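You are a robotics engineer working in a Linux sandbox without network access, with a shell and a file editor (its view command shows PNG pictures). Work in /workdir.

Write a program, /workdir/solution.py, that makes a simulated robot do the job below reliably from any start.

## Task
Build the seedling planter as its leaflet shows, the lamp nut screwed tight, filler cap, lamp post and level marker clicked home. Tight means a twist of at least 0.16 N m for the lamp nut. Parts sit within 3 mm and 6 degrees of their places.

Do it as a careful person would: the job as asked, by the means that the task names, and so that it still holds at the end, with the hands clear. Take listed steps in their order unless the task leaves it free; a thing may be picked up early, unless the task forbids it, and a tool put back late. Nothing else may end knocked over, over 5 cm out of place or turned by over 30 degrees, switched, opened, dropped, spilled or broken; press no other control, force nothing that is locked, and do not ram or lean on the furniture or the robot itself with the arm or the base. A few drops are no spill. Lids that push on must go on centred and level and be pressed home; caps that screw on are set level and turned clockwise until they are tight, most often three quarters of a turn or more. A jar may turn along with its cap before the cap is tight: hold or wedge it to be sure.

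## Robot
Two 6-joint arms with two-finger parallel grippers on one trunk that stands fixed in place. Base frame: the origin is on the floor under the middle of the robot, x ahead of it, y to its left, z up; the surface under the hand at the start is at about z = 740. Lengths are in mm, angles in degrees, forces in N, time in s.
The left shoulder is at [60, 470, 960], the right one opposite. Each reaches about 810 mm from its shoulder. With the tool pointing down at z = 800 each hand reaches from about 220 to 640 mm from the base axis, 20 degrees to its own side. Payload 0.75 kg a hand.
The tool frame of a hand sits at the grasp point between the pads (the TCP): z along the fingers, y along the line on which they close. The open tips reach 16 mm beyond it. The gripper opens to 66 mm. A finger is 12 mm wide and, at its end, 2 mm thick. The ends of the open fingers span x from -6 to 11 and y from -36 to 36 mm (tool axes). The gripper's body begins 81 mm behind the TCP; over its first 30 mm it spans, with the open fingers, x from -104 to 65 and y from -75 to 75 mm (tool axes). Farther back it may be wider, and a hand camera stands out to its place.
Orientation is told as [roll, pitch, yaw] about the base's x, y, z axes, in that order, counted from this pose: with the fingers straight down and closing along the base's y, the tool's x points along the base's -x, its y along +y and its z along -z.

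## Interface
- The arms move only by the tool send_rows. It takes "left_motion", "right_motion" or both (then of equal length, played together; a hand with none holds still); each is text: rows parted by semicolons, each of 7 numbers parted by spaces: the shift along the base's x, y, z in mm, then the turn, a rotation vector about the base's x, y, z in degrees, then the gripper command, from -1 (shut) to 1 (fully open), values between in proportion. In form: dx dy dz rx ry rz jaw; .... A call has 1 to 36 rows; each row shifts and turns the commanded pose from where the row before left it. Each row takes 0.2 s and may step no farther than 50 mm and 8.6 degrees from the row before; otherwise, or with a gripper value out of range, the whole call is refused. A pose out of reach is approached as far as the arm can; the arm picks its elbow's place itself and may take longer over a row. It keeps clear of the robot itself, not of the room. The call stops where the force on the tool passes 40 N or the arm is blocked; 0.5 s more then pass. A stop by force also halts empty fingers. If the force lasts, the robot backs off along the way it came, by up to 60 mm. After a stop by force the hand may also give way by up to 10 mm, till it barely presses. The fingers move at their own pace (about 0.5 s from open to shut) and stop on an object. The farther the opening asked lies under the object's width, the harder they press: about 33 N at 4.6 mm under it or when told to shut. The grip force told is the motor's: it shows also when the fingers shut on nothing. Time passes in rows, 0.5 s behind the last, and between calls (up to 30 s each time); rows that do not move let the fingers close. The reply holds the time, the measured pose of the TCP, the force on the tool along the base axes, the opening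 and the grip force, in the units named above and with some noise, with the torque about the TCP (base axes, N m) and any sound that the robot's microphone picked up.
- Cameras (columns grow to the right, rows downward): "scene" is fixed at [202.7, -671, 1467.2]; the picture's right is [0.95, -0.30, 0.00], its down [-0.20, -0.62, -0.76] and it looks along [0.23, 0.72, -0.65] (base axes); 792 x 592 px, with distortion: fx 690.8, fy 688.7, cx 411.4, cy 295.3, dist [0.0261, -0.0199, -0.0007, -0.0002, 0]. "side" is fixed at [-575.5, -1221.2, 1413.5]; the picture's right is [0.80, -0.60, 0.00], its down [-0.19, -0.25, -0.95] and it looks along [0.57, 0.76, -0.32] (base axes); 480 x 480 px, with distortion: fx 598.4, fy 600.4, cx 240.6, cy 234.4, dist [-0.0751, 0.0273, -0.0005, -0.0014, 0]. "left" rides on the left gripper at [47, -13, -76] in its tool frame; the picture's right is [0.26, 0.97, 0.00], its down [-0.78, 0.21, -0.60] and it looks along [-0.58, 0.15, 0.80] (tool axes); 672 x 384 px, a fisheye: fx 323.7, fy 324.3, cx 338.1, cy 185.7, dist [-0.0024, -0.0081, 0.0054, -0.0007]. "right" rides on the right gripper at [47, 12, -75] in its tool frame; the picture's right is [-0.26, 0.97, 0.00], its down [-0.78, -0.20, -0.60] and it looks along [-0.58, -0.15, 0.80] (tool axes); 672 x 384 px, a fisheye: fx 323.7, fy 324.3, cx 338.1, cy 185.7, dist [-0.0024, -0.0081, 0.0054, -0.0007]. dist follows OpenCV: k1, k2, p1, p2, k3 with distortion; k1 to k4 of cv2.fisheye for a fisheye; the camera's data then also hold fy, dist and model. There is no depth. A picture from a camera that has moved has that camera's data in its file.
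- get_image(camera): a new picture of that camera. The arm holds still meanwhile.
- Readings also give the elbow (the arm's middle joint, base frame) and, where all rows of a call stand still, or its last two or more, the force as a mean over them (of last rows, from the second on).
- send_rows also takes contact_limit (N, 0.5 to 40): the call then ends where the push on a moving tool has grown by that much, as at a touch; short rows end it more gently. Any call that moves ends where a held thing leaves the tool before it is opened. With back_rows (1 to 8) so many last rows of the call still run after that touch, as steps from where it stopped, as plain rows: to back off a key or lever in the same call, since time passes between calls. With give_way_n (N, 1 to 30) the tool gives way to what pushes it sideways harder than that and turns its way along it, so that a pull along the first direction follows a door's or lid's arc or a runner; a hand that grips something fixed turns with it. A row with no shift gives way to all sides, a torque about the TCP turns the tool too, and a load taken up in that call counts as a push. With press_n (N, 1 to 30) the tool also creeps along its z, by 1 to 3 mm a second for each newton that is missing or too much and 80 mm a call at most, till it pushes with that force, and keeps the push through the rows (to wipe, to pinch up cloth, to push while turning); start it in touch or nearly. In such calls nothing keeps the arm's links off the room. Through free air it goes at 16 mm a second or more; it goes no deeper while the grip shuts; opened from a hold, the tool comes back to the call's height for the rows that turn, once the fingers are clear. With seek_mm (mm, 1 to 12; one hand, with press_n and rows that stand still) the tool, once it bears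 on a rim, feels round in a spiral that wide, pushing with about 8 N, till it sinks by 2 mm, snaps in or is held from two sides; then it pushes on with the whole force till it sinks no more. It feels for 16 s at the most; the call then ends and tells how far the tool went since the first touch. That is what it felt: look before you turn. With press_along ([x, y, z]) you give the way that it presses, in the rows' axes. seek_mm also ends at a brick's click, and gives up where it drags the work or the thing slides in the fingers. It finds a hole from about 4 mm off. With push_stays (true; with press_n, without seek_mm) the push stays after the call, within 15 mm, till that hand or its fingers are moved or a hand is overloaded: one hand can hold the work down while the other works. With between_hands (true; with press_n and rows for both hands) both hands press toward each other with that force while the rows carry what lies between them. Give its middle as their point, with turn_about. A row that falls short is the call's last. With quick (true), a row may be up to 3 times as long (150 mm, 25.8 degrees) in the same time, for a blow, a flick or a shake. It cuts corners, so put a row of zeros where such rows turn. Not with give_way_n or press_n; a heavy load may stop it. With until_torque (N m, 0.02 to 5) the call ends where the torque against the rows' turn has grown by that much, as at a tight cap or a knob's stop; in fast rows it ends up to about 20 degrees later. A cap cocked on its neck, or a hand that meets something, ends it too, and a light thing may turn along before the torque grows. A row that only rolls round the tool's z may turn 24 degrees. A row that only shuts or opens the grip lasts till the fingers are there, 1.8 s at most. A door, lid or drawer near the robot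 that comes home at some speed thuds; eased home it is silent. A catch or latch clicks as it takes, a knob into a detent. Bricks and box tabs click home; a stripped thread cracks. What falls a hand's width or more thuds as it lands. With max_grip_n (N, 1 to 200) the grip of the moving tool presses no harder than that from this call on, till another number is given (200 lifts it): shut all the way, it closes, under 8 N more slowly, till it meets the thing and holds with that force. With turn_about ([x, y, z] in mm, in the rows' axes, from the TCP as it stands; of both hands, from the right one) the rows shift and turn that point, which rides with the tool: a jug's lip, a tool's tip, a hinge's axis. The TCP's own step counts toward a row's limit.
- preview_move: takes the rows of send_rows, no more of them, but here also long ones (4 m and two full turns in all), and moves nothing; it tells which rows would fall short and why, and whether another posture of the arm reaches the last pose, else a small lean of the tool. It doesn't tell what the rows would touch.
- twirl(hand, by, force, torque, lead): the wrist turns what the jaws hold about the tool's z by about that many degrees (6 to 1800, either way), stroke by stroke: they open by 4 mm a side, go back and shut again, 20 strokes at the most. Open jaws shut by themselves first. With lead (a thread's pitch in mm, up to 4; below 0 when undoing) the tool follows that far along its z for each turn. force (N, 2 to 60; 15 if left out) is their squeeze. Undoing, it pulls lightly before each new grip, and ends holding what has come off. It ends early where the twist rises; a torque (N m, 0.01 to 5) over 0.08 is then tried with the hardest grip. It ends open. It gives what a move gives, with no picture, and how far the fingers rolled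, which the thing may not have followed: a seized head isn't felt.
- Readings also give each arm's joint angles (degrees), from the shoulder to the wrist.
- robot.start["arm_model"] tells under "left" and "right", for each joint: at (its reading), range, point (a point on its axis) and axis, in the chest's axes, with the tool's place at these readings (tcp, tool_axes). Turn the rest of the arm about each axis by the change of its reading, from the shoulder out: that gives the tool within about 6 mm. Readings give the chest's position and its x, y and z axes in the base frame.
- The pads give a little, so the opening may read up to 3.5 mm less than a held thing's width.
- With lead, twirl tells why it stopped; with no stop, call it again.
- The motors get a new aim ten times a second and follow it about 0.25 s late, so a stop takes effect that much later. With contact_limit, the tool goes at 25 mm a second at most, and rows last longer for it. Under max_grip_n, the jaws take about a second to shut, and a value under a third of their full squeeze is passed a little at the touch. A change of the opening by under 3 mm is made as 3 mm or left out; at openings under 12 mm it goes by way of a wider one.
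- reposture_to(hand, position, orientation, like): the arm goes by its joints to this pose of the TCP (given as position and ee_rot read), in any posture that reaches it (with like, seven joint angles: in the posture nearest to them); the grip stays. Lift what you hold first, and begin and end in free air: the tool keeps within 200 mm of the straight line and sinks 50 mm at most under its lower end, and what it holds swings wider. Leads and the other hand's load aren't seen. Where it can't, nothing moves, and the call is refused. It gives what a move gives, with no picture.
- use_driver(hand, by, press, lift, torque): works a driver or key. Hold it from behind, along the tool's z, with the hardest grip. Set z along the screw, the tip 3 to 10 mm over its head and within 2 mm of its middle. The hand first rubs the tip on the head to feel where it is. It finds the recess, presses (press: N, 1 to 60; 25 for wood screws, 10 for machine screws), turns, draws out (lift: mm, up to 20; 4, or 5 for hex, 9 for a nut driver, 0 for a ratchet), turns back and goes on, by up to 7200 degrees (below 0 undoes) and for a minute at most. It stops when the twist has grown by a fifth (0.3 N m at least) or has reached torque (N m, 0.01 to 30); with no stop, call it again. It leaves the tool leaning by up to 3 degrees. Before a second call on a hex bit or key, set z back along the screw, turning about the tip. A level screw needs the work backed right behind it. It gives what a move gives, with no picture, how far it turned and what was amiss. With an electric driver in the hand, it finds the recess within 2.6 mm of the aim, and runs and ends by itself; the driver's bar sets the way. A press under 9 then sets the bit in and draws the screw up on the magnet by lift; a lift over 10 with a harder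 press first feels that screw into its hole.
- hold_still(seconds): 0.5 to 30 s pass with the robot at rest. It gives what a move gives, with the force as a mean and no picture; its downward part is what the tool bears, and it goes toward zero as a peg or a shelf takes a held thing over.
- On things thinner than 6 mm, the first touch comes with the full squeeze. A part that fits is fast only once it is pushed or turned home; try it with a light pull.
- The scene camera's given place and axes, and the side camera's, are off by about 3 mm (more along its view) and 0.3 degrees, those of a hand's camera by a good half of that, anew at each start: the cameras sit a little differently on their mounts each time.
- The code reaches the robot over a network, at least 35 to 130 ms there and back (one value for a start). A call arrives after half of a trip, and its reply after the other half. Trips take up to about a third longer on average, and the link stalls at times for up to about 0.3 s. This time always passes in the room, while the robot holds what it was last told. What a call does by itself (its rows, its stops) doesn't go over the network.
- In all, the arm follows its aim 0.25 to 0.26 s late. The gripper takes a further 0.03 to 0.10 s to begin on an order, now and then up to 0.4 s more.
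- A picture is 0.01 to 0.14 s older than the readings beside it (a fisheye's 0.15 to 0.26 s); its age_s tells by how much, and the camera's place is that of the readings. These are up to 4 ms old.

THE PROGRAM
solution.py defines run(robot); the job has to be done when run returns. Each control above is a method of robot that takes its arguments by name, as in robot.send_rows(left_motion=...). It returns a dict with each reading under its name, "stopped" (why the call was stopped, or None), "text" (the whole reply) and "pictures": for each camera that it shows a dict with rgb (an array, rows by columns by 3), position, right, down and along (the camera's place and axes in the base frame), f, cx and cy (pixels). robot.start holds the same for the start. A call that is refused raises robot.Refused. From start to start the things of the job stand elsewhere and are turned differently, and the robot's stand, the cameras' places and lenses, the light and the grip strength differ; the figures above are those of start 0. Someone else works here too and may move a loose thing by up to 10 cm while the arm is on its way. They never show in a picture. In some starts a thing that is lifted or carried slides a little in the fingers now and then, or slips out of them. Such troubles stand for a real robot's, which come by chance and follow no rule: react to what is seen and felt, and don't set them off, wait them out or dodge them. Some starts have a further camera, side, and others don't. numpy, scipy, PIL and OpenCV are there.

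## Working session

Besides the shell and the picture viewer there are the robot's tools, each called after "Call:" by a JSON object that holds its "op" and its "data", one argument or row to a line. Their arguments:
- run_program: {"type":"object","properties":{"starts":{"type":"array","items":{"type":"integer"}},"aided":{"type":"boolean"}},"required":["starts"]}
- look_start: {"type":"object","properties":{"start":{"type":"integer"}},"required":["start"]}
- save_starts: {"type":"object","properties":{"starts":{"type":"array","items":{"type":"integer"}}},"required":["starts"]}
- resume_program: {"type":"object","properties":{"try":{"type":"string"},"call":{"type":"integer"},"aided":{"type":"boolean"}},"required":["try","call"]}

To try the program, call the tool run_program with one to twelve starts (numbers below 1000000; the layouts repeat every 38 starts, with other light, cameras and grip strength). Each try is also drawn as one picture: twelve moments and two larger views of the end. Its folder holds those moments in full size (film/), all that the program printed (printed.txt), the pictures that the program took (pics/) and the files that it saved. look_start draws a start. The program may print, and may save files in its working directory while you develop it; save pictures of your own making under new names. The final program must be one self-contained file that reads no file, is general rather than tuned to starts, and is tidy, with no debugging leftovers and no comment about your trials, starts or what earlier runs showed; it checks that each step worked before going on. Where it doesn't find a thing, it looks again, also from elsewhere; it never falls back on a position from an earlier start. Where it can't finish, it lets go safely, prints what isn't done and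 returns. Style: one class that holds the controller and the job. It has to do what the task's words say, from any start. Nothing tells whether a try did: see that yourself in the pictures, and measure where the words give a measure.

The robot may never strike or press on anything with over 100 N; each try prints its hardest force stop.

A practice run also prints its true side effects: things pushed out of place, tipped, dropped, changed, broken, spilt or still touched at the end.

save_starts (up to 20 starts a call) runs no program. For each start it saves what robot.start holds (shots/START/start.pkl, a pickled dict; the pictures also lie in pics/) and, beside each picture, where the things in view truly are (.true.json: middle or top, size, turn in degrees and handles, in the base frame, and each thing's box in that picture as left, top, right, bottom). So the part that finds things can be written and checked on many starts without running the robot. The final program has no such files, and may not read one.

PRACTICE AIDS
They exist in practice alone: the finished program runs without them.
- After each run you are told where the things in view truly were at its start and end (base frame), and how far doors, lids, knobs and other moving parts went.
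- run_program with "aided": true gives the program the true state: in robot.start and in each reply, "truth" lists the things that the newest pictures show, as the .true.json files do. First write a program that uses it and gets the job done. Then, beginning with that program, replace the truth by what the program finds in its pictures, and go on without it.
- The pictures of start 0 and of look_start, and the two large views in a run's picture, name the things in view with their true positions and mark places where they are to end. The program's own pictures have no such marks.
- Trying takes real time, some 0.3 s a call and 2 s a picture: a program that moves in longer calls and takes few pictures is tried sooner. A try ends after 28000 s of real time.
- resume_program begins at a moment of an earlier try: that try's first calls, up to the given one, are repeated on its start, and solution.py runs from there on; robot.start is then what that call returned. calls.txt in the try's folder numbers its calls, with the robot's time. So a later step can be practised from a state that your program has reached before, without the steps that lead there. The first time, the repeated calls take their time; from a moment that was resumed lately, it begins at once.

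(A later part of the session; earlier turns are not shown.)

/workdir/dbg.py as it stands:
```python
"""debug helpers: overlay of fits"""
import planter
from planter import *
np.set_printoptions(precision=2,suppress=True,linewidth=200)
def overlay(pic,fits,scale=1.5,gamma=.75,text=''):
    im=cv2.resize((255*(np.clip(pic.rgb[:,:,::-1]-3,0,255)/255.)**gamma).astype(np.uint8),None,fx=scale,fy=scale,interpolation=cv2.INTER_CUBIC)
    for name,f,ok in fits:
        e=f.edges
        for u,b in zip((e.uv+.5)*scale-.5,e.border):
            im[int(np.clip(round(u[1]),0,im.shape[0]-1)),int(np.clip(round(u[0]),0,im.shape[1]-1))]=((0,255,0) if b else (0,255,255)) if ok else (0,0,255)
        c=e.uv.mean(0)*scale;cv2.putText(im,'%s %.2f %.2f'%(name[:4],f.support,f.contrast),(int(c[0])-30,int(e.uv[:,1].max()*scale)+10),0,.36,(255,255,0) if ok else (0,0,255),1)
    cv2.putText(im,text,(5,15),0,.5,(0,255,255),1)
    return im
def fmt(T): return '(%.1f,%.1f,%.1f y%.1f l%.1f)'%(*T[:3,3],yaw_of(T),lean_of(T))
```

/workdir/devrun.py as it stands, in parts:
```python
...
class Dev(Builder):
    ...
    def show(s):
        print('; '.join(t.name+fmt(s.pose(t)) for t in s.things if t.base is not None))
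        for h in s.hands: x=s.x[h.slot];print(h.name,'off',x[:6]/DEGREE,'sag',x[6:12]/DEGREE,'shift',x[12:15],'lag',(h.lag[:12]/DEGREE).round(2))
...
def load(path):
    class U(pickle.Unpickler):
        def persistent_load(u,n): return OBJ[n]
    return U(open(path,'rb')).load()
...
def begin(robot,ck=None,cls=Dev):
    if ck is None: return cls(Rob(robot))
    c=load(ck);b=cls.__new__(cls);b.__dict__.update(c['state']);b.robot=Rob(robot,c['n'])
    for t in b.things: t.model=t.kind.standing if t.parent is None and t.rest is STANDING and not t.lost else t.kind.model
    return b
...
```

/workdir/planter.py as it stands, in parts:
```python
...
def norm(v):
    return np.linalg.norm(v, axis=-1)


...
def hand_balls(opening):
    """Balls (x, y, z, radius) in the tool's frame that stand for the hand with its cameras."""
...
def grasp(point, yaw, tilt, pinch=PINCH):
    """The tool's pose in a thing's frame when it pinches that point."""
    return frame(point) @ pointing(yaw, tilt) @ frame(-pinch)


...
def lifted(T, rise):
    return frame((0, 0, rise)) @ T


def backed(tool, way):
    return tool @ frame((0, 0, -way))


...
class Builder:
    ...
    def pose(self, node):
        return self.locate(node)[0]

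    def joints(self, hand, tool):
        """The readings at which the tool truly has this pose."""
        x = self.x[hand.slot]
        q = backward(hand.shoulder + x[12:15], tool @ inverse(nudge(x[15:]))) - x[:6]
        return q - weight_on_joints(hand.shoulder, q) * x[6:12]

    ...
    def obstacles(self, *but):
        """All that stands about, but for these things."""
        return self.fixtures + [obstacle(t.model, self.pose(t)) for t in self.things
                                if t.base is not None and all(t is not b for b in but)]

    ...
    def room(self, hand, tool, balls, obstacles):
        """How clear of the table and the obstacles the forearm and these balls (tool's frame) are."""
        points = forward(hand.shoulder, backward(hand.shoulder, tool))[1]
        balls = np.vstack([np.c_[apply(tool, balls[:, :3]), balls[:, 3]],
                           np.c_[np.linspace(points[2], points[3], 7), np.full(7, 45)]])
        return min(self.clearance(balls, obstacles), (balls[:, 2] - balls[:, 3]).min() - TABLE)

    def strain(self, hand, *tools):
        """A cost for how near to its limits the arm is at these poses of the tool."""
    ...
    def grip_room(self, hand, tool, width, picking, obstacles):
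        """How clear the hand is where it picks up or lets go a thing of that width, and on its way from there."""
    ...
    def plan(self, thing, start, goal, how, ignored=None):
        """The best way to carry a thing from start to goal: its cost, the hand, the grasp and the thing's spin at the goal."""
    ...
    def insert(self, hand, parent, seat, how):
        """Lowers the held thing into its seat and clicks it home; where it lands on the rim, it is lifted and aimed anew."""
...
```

```bash
cd /workdir && cat > v/slides.py <<'EOF'
import re,glob,sys
for f in sorted(glob.glob('/workdir/runs/0[2-9][0-9]_*/printed.txt')):
    if int(f.split('/')[3][:3])<int(sys.argv[1]): continue
    held=None
    for l in open(f):
        m=re.search(r'PICK (\w+)',l)
        if m: name=m.group(1);held=None
        if 'grip 0' in l: held=name
        elif ' grip ' in l or 'slipped' in l: held=None
        if held and ' look ' in l:
            m=re.search(r'(!?)'+held+r'\[([^\]]*)\] d=\[([^\]]*)\]',l)
            if m:
                d=[float(v) for v in m.group(3).split()]
                if m.group(1) or max(map(abs,d[:3]))>3.5 or max(map(abs,d[3:]))>3.5: print(f.split('/')[3],l.split()[0],m.group(0))
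EOF
python v/slides.py 26 | grep -v "start38 #5[0-9][0-9] !post"
```

```text
027_start3 #226 pot[0.70/0.41/37] d=[ 5.1  4.7  2.5  8.6 -9.  -0.1]
027_start3 #228 !pot[0.20/0.19/56] d=[-0.2  0.2  0.1  0.   0.   0. ]
027_start3 #231 !pot[0.16/0.19/50] d=[0.  0.1 0.1 0.  0.  0. ]
027_start3 #233 !pot[0.30/0.26/57] d=[-0.1  0.  -0.1  0.   0.  -0. ]
027_start3 #250 pot[0.63/0.60/52] d=[-5.4  3.3  1.5  6.2 11.2 -0.2]
027_start3 #253 !pot[0.36/0.18/36] d=[-0.3 -0.2 -0.  -0.   0.  -0.1]
027_start3 #267 pot[0.79/0.57/33] d=[-0.5 11.2 -1.2 17.7  0.   0.1]
027_start9 #173 float[0.95/0.15/22] d=[ 0.4  6.9  2.2 17.1 -0.7 -0.1]
027_start9 #204 float[0.80/0.81/50] d=[-0.4 -7.4 -3.3 -5.6 -0.   0.1]
027_start9 #297 pot[0.77/0.59/39] d=[ 17.8 -16.    8.6 -28.1 -28.6   0.3]
027_start9 #335 pot[0.66/0.57/32] d=[ -1.9 -11.8   0.8 -18.8   4.8   0.4]
028_start12 #516 head[0.83/0.64/59] d=[ 0.3  3.  -4.1  1.7  0.2  0.1]
028_start15 #331 plug[0.81/0.75/67] d=[ 1.  -0.9  3.8 -2.1  0.9  0. ]
030_start15 #534 post[0.79/0.66/28] d=[ 6.1 -0.9  1.5 -0.3 -2.7 -0.2]
030_start15 #536 post[] d=[-6.3  0.9 -1.2  0.3  2.7  0.2]
032_start41 #399 dome[0.67/0.42/61] d=[ 0.3 -0.2 -4.7  0.7  0.1  0.1]
032_start41 #459 dome[0.68/0.35/50] d=[  5.5   2.3   3.5   9.5 -17.    0.1]
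032_start41 #463 dome[0.68/0.37/44] d=[-0.7  0.3  7.2 -0.9 -0.2 -0. ]
032_start41 #487 dome[0.49/0.22/57] d=[-4.5 15.6  7.6 38.6 10.1  0.1]
032_start41 #489 !dome[0.16/0.06/57] d=[-0.2 -0.1  0.   0.  -0.  -0.1]
032_start41 #491 !dome[0.05/0.02/57] d=[-0.2 -0.  -0.2 -0.   0.   0. ]
032_start47 #341 plug[0.90/0.87/63] d=[-0.2  0.   4.2  0.6 -2.9 -0. ]
032_start47 #360 plug[0.79/0.77/66] d=[-3.1  0.4  4.   0.3 -0.7 -0.1]
032_start47 #397 dome[0.75/0.35/60] d=[-3.8  0.6 -1.3  0.2  2.1  0. ]
032_start47 #418 dome[0.74/0.30/35] d=[-0.5 -0.5 -3.9 -0.3  0.8  0. ]
033_start38 #209 deck[0.97/0.77/64] d=[ 0.3  0.2 -6.4  0.2 -0.1  0. ]
033_start38 #499 !post[0.10/0.00/21] d=[ 0.1 -0.   0.3  0.  -0.   0. ]
033_start38 #557 post[0.68/0.44/31] d=[-33.1   1.7   3.4   0.4   6.5  -0.6]
033_start38 #572 post[0.55/0.53/33] d=[ 64.2   2.5   5.8   0.7 -21.2   0.4]
033_start38 #586 post[0.53/0.67/30] d=[-4.5  0.3  0.6  0.1  1.3  0. ]
033_start58 #320 pot[0.69/0.48/45] d=[ 0.   0.5 -3.7  1.4 -0.2 -0. ]
```

```bash
cd /workdir && cat > v/t31.py <<'EOF'
import sys;sys.path.insert(0,'/workdir')
from devrun import *
class R: start={};Refused=Exception
b=begin(R(),'runs/033_start68/ck_262.pkl');b.show()
t=[d for d in b.all('pot') if not d.done][0];h=b.hands[0]
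pl=min(b.all('plug'),key=lambda p:norm(b.pose(p)[:3,3]-b.pose(t)[:3,3]))
ob=b.obstacles(t);ob2=b.obstacles(t,pl)
for tilt in (38,-38,45,-45,48,-48,52,-52,58,-58,62,-62):
    for yaw in range(0,360,15):
        tool=b.pose(t)@grasp((0,0,37),yaw,tilt)
        s=b.strain(h,tool,backed(tool,HOVER),lifted(tool,40))
        if s<np.inf: print(tilt,yaw,'%.1f'%s,(b.joints(h,tool)/DEGREE).round(0),'room %.1f'%b.grip_room(h,tool,40,True,ob),'without plug %.1f'%b.grip_room(h,tool,40,True,ob2),[round(b.room(h,tool,hand_balls(58),[o]),1) for o in b.fixtures])
print(b.plan(pl,b.pose(pl),b.pose(pl),SETTING_DOWN).cost)
EOF
python v/t31.py; grep -v "  drive" runs/029_*/printed.txt | cut -c1-200 | head -60
```

```text
trough(398.6,23.2,739.9 y-179.1 l0.1); deck(398.1,22.7,795.7 y-179.1 l0.1); head(493.9,-302.2,740.5 y172.6 l0.1); post(683.8,-301.1,739.9 y89.1 l0.2); pump(444.2,-3.9,746.1 y-179.6 l0.4); pot(293.0,43.5,774.7 y-179.1 l1.1); pot(783.3,298.8,739.9 y-0.0 l0.0); pot(432.5,45.2,774.6 y-179.1 l0.8); pot(362.1,44.2,774.6 y-179.1 l1.4); plug(736.3,361.3,740.4 y-0.0 l0.0); plug(339.8,418.6,740.4 y-0.0 l0.0); plug(571.3,455.0,740.4 y-0.0 l0.1); plug(503.4,481.8,740.2 y0.0 l0.1); dome(367.4,-396.1,739.9 y0.0 l0.0); dome(438.7,-389.6,740.2 y0.0 l0.0); dome(542.7,-392.8,739.8 y-0.0 l0.0); dome(728.3,-386.8,740.0 y-0.0 l0.0); float(293.8,-9.1,746.4 y-179.1 l0.1); cap(503.4,-5.7,806.9 y-179.1 l0.2); nut(356.6,-237.7,740.0 y-0.0 l0.0); marker(294.8,-8.5,822.4 y-179.1 l1.1)
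left off [-0.03  0.46 -0.12 -0.74 -1.11  1.67] sag [ 0.   -0.03 -0.04 -0.08  0.03  0.  ] shift [-4.88  2.39  1.01] lag [-0.08 -0.15 -0.09 -0.67 -0.25 -0.3   0.15  1.26  0.46  0.13  0.19  0.13]
right off [ 0.3   0.64 -0.56 -2.26  2.08 -4.41] sag [ 0.   -0.02 -0.04  0.03  0.17  0.  ] shift [-1.16  2.    0.73] lag [-0.08 -0.15 -0.06 -0.57 -0.27 -0.3   0.16  1.17  0.4   0.08  0.17  0.13]
1.8800872367641384
#474 CHECKPOINT fit_in dome t=782 real 952
Trouble: no way to carry the dome.
Trouble: no way to carry the dome.
Trouble: no way to carry the dome.
Trouble: no way to carry the dome.
Trouble: no way to carry the dome.
Trouble: no way to carry the dome.
Traceback (most recent call last):
  File "/workdir/devrun.py", line 93, in guard
    try: f()
         ~^^
  File "solution.py", line 7, in go
    for st in b.resume()[:3]: b.insist(*st)
                              ~~~~~~~~^^^^^
  File "/workdir/devrun.py", line 66, in insist
    return super().insist(step,*a)
           ~~~~~~~~~~~~~~^^^^^^^^^
  File "/workdir/planter.py", line 1713, in insist
    return step(*arguments)
  File "/workdir/planter.py", line 1650, in fit_in
    thing, way = self.choose(name, how)
                 ~~~~~~~~~~~^^^^^^^^^^^
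  File "/workdir/planter.py", line 1643, in choose
    raise Trouble('no way to carry the %s' % name)
planter.Trouble: no way to carry the dome
#474 CHECKPOINT end t=782 real 955
trough(397.8,24.9,740.0 y-178.7 l0.1); deck(398.5,23.3,795.2 y-178.9 l0.4); head(508.6,-280.2,739.6 y175.2 l0.1); post(687.2,-296.1,739.8 y0.2 l0.2); pump(443.6,-2.0,746.0 y-178.6 l0.1); pot(502.1,47.
left off [ 0.75  0.37 -0.4  -1.72  0.83  1.24] sag [ 0.   -0.01 -0.04  0.    0.04  0.  ] shift [-0.75  0.75  0.18] lag [-0.08 -0.15 -0.09 -0.44 -0.31 -0.3   0.17  1.11  0.45  0.02  0.15  0.09]
right off [-0.64  0.09  0.49  2.25 -0.45 -3.32] sag [ 0.   -0.   -0.07 -0.16 -0.15  0.  ] shift [ 1.09 -3.39  1.56] lag [-0.08 -0.16 -0.05 -0.62 -0.26 -0.3   0.11  1.45  0.39  0.05  0.14  0.11]
```

```bash
cd /workdir && (OMP_NUM_THREADS=1 python v/dry.py > v/dry.txt 2>&1 &) ; sleep 1; ls runs/033_start68; tail -30 runs/033_start68/printed.txt | cut -c1-220
```

```text
calls.txt
ck_000.pkl
ck_026.pkl
ck_028.pkl
ck_113.pkl
ck_131.pkl
ck_148.pkl
ck_165.pkl
ck_188.pkl
ck_208.pkl
ck_226.pkl
ck_243.pkl
ck_262.pkl
ck_264.pkl
film
film.png
log.pkl
ov
pics
printed.txt
solution.py
#250  grip 0 gap 36.5 F 32.9
#251    drive l 3 mv [-0.  -1.9 -0.7 -0.   2.6  0. ] err [ 0.02  0.19 -0.91  0.09  0.73  0.03] tcp [1.7 0.3 2.6] C F[13.5, -2.6, -5.7] gap 36.5
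#252  look l pot[0.76/0.68/46] d=[-0.2  0.2 -0.1 -0.2  0.2 -0. ]
#253    drive l 16 mv [-41.2   0.1 -11.7   0.3  11.7 -42.3] err [-0.03  0.13 -0.13 -0.18  0.09 -0.08] tcp [-0.6 -0.6 -0.6] 
#254  look l pot[] d=[-0.5 -0.3  0.3  0.   0.1  0.1] deck[1.00/0.86/116] d=[-0.3 -0.   0.   0.  -0.  -0.1]
#255    drive l 3 mv [ 0.1  0.5  1.6  0.2 -2.2  0.3] err [ 0.06  0.22 -0.79 -0.2   0.45 -0.17] tcp [ 0.8 -1.1  1.9] 
#256    drive l 1 mv [-0.1 -0.2  0.8  0.2 -0.5  0.2] err [ 0.02 -0.08  0.23 -0.07 -0.12  0.05] tcp [-0.4  0.3 -0.4] 
#257    drive l 4 mv [-0.   0.9  0.8  0.1 -1.2 -0.1] err [-0.07  0.12 -0.09  0.09  0.17  0.11] tcp [-0.6  0.  -0.7] C F[1.1, -1.0, 5.0] gap 36.5
#258  look l pot[] d=[ 0.  -0.2  0.1 -0.1  0.   0. ] deck[1.00/0.79/92] d=[ 0.1 -0.  -0.   0.   0.  -0. ]
#258  miss pot [-1.7  1.3 22.1  0.5  0.4 -0.1]
#259    drive l 4 mv [ 0.1  1.   1.7 -0.  -3.3 -0.1] err [-0.02  0.3  -0.52  0.18  0.58 -0.25] tcp [ 0.1  0.5 -0.3] C F[2.5, -2.1, 3.7] gap 36.5
#259  miss pot [0.  0.8 3.6 0.4 0.1 0.2]
#260  grip 49 gap 48.7 F 0.1
#261    drive l 5 mv [-0.  -2.4 -4.1 -0.   6.5  0. ] err [ 0.08  0.37 -0.65  0.03  0.49  0.06] tcp [ 0.9  0.3 -0.3] C F[-1.6, 3.1, -8.0] gap 48.7
#262  look l pot[0.98/0.63/52] d=[ 0.2  0.1  0.4 -0.9  0.  -0. ] deck[1.00/0.92/106] d=[-0.   0.1  0.  -0.   0.  -0. ]
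#262  miss pot [ 0.2  0.   0.4 -0.9  0.   0. ]
#262 CHECKPOINT fit_in pot t=446 real 589
Trouble: no way to carry the pot.
Trouble: no way to carry the pot.
Trouble: no way to carry the pot.
Trouble: no way to carry the pot.
Trouble: no way to carry the pot.
Trouble: no way to carry the pot.
Not done: fit the pot, fit the plug, fit the plug, fit the plug, fit the plug, fit the dome, fit the dome, fit the dome, fit the dome, fit the post, fit the head, fit the nut, tighten the nut.
#263    drive l 16 mv [ 36.6 -72.   79.3  -0.5  -8.  127.7] err [-0.41 -0.62  0.01  0.26  0.35 -0.66] tcp [-1.7 -0.5  2.5] 
#264    drive r 1 mv [-0.1  1.1 -0.5  0.1 -0.1 -0.3] err [ 0.11  0.68  0.13 -0.06 -0.    0.26] tcp [-0.4  0.2 -3.5] 
#264 CHECKPOINT end t=455 real 599
trough(398.6,23.2,739.9 y-179.1 l0.1); deck(398.1,22.7,795.7 y-179.1 l0.1); head(493.9,-302.2,740.5 y172.6 l0.1); post(683.8,-301.1,739.9 y89.1 l0.2); pump(444.2,-3.9,746.1 y-179.6 l0.4); pot(293.0,43.5,774.7 y-179.1 l1.
left off [-0.03  0.46 -0.12 -0.74 -1.11  1.67] sag [ 0.   -0.03 -0.04 -0.08  0.03  0.  ] shift [-4.88  2.39  1.01] lag [-0.08 -0.15 -0.09 -0.67 -0.25 -0.3   0.15  1.24  0.45  0.12  0.22  0.14]
right off [ 0.3   0.64 -0.56 -2.26  2.08 -4.41] sag [ 0.   -0.02 -0.04  0.03  0.17  0.  ] shift [-1.16  2.    0.73] lag [-0.08 -0.15 -0.06 -0.58 -0.27 -0.3   0.16  1.15  0.45  0.07  0.17  0.13]
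```

```bash
cd /workdir && cat > v/t31.py <<'EOF'
import sys;sys.path.insert(0,'/workdir')
from devrun import *
class R: start={};Refused=Exception
b=begin(R(),'runs/033_start68/ck_262.pkl')
t=[d for d in b.all('pot') if not d.done][0];h=b.hands[0]
pl=min(b.all('plug'),key=lambda p:norm(b.pose(p)[:3,3]-b.pose(t)[:3,3]))
ob=b.obstacles(t);ob2=b.obstacles(t,pl)
for tilt in (45,-45,48,-48,52,-52,58,-58,62,-62,68,-68):
    for yaw in range(0,360,15):
        tool=b.pose(t)@grasp((0,0,37),yaw,tilt)
        if tool[0,2]<.4: continue
        q=b.joints(h,tool)/DEGREE
        if q[1]<73 and q[2]>-75: print(tilt,yaw,'%.1f'%b.strain(h,tool,backed(tool,HOVER),lifted(tool,40)),q.round(0),(b.joints(h,backed(tool,HOVER))/DEGREE).round(0)[[1,2,4]],'room %.1f'%b.grip_room(h,tool,40,True,ob),'without plug %.1f'%b.grip_room(h,tool,40,True,ob2))
print(np.array(pickle.load(open('shots/15/start.pkl','rb'))['arm_model']['right']['range']))
print(np.array(pickle.load(open('shots/15/start.pkl','rb'))['arm_model']['right']['at']))
PO=pickle.load(open('/workdir/v/poses.pkl','rb'))
for n,sh in (('pot',(60,470)),('plug',(60,470)),('dome',(60,-470))):
    print(n,sorted([(int(max(norm(T[:2,3]-sh) for T in PO[k][n])),k) for k in range(38)])[-12:])
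EOF
python v/t31.py
```

```text
-45 165 inf [ -13.   73.  -59.   -2.   33. -178.] [ 57. -34.  23.] room -5.6 without plug 30.0
48 345 inf [-13.  72. -57.  -3.  29.   3.] [ 56. -32.  19.] room -6.1 without plug 30.0
-48 165 inf [ -13.   70.  -53.   -3.   26. -177.] [ 56. -30.  17.] room -7.6 without plug 30.0
-48 180 inf [-17.  73. -58.  26.  32. 145.] [ 57. -33.  24.] room -3.4 without plug 30.0
52 0 inf [-17.  72. -54.  33.  27. -42.] [ 57. -30.  20.] room -1.4 without plug 30.0
52 345 inf [-13.  69. -50.  -4.  20.   5.] [ 55. -27.  11.] room -6.5 without plug 30.0
-52 150 inf [  -9.   72.  -53.  -38.   28. -132.] [ 57. -30.  23.] room -3.3 without plug 19.3
-52 165 inf [ -13.   68.  -47.   -5.   17. -175.] [ 55. -25.   9.] room -5.9 without plug 19.3
-52 180 inf [-17.  71. -51.  36.  25. 134.] [ 57. -28.  19.] room -5.6 without plug 19.3
58 0 inf [-17.  69. -46.  57.  19. -66.] [ 56. -24.  17.] room -6.4 without plug 23.2
58 330 inf [ -8.  71. -48. -57.  23.  66.] [ 57. -26.  21.] room -6.3 without plug 23.2
58 345 inf [-13.  68. -42. -14.   8.  14.] [ 55. -21.   4.] room -6.3 without plug 23.2
-58 150 inf [  -8.   70.  -46.  -61.   22. -109.] [ 57. -25.  21.] room -9.7 without plug 3.1
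-58 165 inf [ -13.   67.  -40.  -19.    6. -161.] [ 55. -19.   5.] room -9.7 without plug 3.1
-58 180 inf [-18.  69. -44.  62.  18. 108.] [ 56. -23.  17.] room -5.3 without plug 3.1
62 0 inf [-18.  69. -43.  80.  17. -90.] [ 57. -21.  19.] room -6.4 without plug 16.0
62 330 inf [ -8.  70. -45. -76.  21.  85.] [ 57. -23.  22.] room -8.9 without plug 16.0
62 345 inf [-13.  67. -39. -97.   3.  97.] [ 55. -18.  10.] room -10.9 without plug 16.0
-62 150 inf [ -8.  70. -43. -80.  21. -90.] [ 58. -22.  23.] room -10.1 without plug -7.6
-62 165 inf [ -13.   67.  -37. -133.    4.  -47.] [ 55. -17.  12.] room -10.8 without plug -7.6
-62 180 inf [-18.  69. -41.  86.  17.  85.] [ 57. -20.  20.] room -7.6 without plug -7.6
68 0 inf [ -18.   69.  -39.  113.   19. -122.] [ 58. -18.  25.] room -6.4 without plug 5.3
68 330 inf [  -8.   70.  -41. -103.   22.  112.] [ 59. -20.  28.] room -9.1 without plug 5.3
68 345 inf [ -13.   68.  -35. -168.   11.  168.] [ 56. -15.  21.] room -12.4 without plug 5.3
-68 150 inf [  -8.   71.  -40. -106.   23.  -65.] [ 59. -20.  28.] room -23.3 without plug -23.3
-68 165 inf [ -13.   68.  -35. -169.   13.  -11.] [ 57. -14.  22.] room -23.3 without plug -23.3
-68 180 inf [-18.  70. -38. 116.  20.  54.] [ 58. -18.  26.] room -23.3 without plug -23.3
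[[-175.  175.]
 [-104.   70.]
 [   0.    0.]
 [   2.  178.]
 [-175.  175.]
 [-105.  126.]
 [-175.  175.]]
[60.48 16.26  0.   69.7   0.01 94.75 60.35]
pot [(693, 16), (694, 32), (717, 22), (720, 28), (720, 31), (722, 27), (723, 14), (724, 1), (724, 12), (725, 13), (734, 3), (741, 30)]
plug [(702, 35), (703, 19), (705, 10), (706, 7), (715, 15), (715, 27), (723, 8), (729, 9), (733, 17), (735, 23), (735, 24), (737, 31)]
dome [(710, 9), (715, 6), (716, 35), (717, 27), (722, 33), (734, 17), (734, 24), (734, 29), (735, 26), (735, 31), (736, 11), (736, 15)]
```

```bash
cd /workdir && grep -h "^left off\|^right off" runs/02[678]*/printed.txt runs/03[23]*/printed.txt | sed 's/lag.*//' ; sleep 200; cat v/dry.txt | cut -c1-250
```

```text
left off [ 0.41 -0.02 -0.09 -0.75 -0.95 -0.7 ] sag [ 0.    0.01 -0.02  0.08 -0.24  0.  ] shift [-2.59  3.23  1.29] 
right off [-0.7   0.09 -0.03  2.76  0.45  4.  ] sag [ 0.   -0.02 -0.01 -0.03 -0.03  0.  ] shift [ 6.3 -3.1  1.5] 
left off [ 1.13 -0.12 -0.26 -6.76  1.26  0.18] sag [ 0.    0.01 -0.04  0.1  -0.32  0.  ] shift [6.95 4.35 0.57] 
right off [ 0.4   0.37 -0.35 -4.33 -0.88  0.21] sag [0.   0.01 0.01 0.17 0.19 0.  ] shift [-15.04  -0.35   1.51] 
left off [ 0.49  0.47 -0.29 -0.65 -0.93 -0.61] sag [ 0.   -0.02 -0.04 -0.04 -0.3   0.  ] shift [-3.04  3.5   0.78] 
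right off [-0.78 -0.2   0.46  2.83  0.34  3.98] sag [ 0.   -0.01 -0.04 -0.25 -0.44  0.  ] shift [ 7.56 -0.09  0.78] 
left off [ 0.87  0.59 -0.71 -6.58  1.39  0.15] sag [ 0.   -0.04 -0.03 -0.1  -0.1   0.  ] shift [12.2   3.8   1.26] 
right off [ 0.1   0.29 -0.08 -4.22 -0.88  0.34] sag [ 0.    0.02 -0.1  -0.11 -0.28  0.  ] shift [-13.04   0.09  -0.63] 
left off [-0.    0.13  0.25 -0.66 -2.21  0.45] sag [ 0.    0.01 -0.04  0.04 -0.01  0.  ] shift [-4.24  1.29  1.86] 
right off [-0.03  0.79 -0.38 -0.91  1.63  4.68] sag [ 0.   -0.03  0.03  0.17  0.19  0.  ] shift [ 3.65 -0.19  2.39] 
left off [ 0.75  0.37 -0.4  -1.72  0.83  1.24] sag [ 0.   -0.01 -0.04  0.    0.04  0.  ] shift [-0.73  0.76  0.19] 
right off [-0.64  0.09  0.51  2.25 -0.45 -3.32] sag [ 0.   -0.   -0.08 -0.15 -0.17  0.  ] shift [ 1.08 -3.42  1.58] 
left off [ 0.31  0.32 -0.14 -0.67 -0.91 -0.62] sag [ 0.   -0.01 -0.05 -0.08  0.16  0.  ] shift [-4.07  3.12  1.35] 
right off [-0.93 -0.07  0.31  2.83  0.47  4.  ] sag [ 0.   -0.01 -0.05  0.04 -0.02  0.  ] shift [ 3.37 -0.42  0.57] 
left off [ 0.86 -0.13 -0.49 -6.67  1.64  0.2 ] sag [ 0.   -0.01 -0.05  0.04 -0.11  0.  ] shift [12.59  1.38 -1.5 ] 
right off [ 0.1   0.58 -0.22 -4.18 -1.06  0.28] sag [ 0.    0.   -0.04  0.09  0.33  0.  ] shift [-13.13  -2.3    1.36] 
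left off [ 0.65  0.14 -0.07 -0.86  0.83 -1.36] sag [ 0.   -0.   -0.06  0.12  0.3   0.  ] shift [ 0.4   2.37 -0.23] 
right off [-0.69  0.43 -0.52  3.09  1.13  0.92] sag [ 0.   -0.02 -0.01  0.21 -0.05  0.  ] shift [ 7.25 -2.05  0.37] 
left off [ 0.36  0.37 -0.14  0.33 -1.62  3.9 ] sag [ 0.   -0.02 -0.03 -0.08  0.23  0.  ] shift [-4.    3.95  1.24] 
right off [-0.74 -0.28  0.13  3.5   0.53  0.75] sag [ 0.   -0.01 -0.01  0.22  0.34  0.  ] shift [10.3   1.09 -0.57] 
left off [ 0.08  0.31 -0.41 -2.81  2.98 -1.67] sag [ 0.   -0.03 -0.05  0.17  0.03  0.  ] shift [ 6.71 -2.77 -0.69] 
right off [ 0.37  0.47 -0.06 -4.29  0.52 -0.24] sag [ 0.   -0.   -0.02  0.05  0.07  0.  ] shift [-13.89  -1.79   0.44] 
left off [-0.03  0.46 -0.12 -0.74 -1.11  1.67] sag [ 0.   -0.03 -0.04 -0.08  0.03  0.  ] shift [-4.88  2.39  1.01] 
right off [ 0.3   0.64 -0.56 -2.26  2.08 -4.41] sag [ 0.   -0.02 -0.04  0.03  0.17  0.  ] shift [-1.16  2.    0.73] 
0 t=891 pics=135 cpu=27 floL0/0P capL0/0P marL0/-10P pumL0/-10P floL0/-10P capL0/-10P capL1/-20 potL1/20 pluL1/-30 domR1/-20 domR2/-30 posR2/-38
1 t=829 pics=128 cpu=23 floL0/0P capL0/-10P nutR0/0P marR0/0P capR1/-20 potL4/-45 pluL1/-20 domR1/-20 domR6/-52P domR2/-30 posR2/-38
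2 t=795 pics=125 cpu=19 pumR0/0P floL0/0P capR0/10P marR0/0P pumL1/-10 capR1/-20 pluL1/-30 domR1/-20 domR2/-30 posR2/-38
3 t=833 pics=128 cpu=23 pumL2/20P floL0/0P capL0/-10P marR0/0P pumL2/-20 capR1/-20 potL4/-45 domR1/-20 posR3/45P domR3/-38 posR4/-45
4 t=798 pics=125 cpu=22 pumL0/0P floL0/0P capL0/-10P marR0/0P troR1/20 capR1/-20 pluL2/-38 domR1/-20 domR2/-30 posR2/-38
5 t=816 pics=125 cpu=22 pumL0/-10P floL0/0P capL0/-10P marR0/0P capR1/-20 potL1/20 pluL1/-30 domR1/-20 domR2/-30 posR2/-38
6 t=864 pics=131 cpu=23 pumL0/0P floL0/0P capR0/-10P nutR0/0P marR0/0P troR1/-10 capR1/-20 pluL1/-20 pluL2/-30 domR0/-20 posR4/48P domR3/-38 posR4/-52
7 t=796 pics=125 cpu=21 pumL0/0P floL0/10P capR0/10P marR0/-10P capR1/-20 potL1/20 pluL2/-38 domR1/-20 domR3/-38 posR2/-38
8 t=812 pics=128 cpu=23 pumL0/0P floL0/0P capR0/-10P nutR0/-10P marR0/0P capR1/-20 pluL4/-38 domR1/-20 domR3/-38 posR2/-38
9 t=819 pics=125 cpu=22 pumL0/0P floR0/0P capL0/0P marR0/0P troR1/-10 capL1/-20 potL1/-30 pluL4/-45 domR0/-20 domR4/-45 posR2/-38
10 t=819 pics=125 cpu=23 floL0/0P capL0/0P nutR0/0P marL0/-10P troR1/20 capL1/-20 potL2/-30 pluL2/-38 domR1/-20 domR2/-30 posR2/-38
11 t=810 pics=128 cpu=24 pumL0/0P floL0/0P capL0/-10P marL0/0P troR1/20 capR1/-20 domR1/-20 domR5/-48P domR2/-30 posR2/-38
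12 t=815 pics=125 cpu=23 pumL0/0P floL0/0P capL0/-10P marR0/0P capR1/-20 potL4/-45 pluL2/-38 domR1/-20 domR3/-38 posR2/-38
13 t=802 pics=125 cpu=22 pumL0/0P floL0/0P capL0/-10P marR0/0P capR1/-20 potL4/-45 domR0/-20 domR2/-30 posR2/-38
14 t=820 pics=125 cpu=24 pumL0/0P floL0/0P capL0/-10P marR0/0P capR1/-20 potL4/-45 pluL1/-20 domR1/-20 domR2/-30 posR2/-38
15 t=843 pics=131 cpu=24 pumL0/0P floL0/0P capL0/0P nutR0/0P marR0/0P troR1/-10 capL1/-20 potL1/20 pluL3/-38 domR0/-20 posR3/45P domR6/-52 posR4/-52
16 t=793 pics=122 cpu=21 floL0/0P capR0/0P marR0/0P troR1/20 capR1/-20 potL2/-30 pluL1/-20 domR1/-20 domR2/-30 posR2/-38
17 t=851 pics=131 cpu=25 pumL0/0P floL0/0P capL0/-10P nutR0/0P marR0/0P capR1/-20 potL1/20 pluL4/-45 domR1/-20 posR4/52P domR6/-52 posR4/-45
18 t=827 pics=131 cpu=25 pumL0/0P floL0/0P capL0/-10P nutR0/0P marR0/0P troR1/-10 capR1/-20 potL1/20 pluL1/-30 domR0/-20 domR8/-48P domR2/-30 posR2/-38
19 t=816 pics=125 cpu=22 pumL0/0P floL0/10P capR0/-10P marR0/0P capR1/-20 potL1/20 pluL2/-38 domR1/-20 domR2/-38 posR2/-38
20 t=813 pics=125 cpu=22 pumL0/0P floL0/10P capR0/10P marR0/0P capR1/-20 potL1/20 pluL1/-20 domR1/-20 domR6/-45 posR2/-38
21 t=810 pics=125 cpu=23 pumL0/-10P floL0/0P capR0/10P marR0/0P capR1/-20 potL1/-30 pluL1/-20 domR1/-20 domR2/-30 posR2/-38
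```

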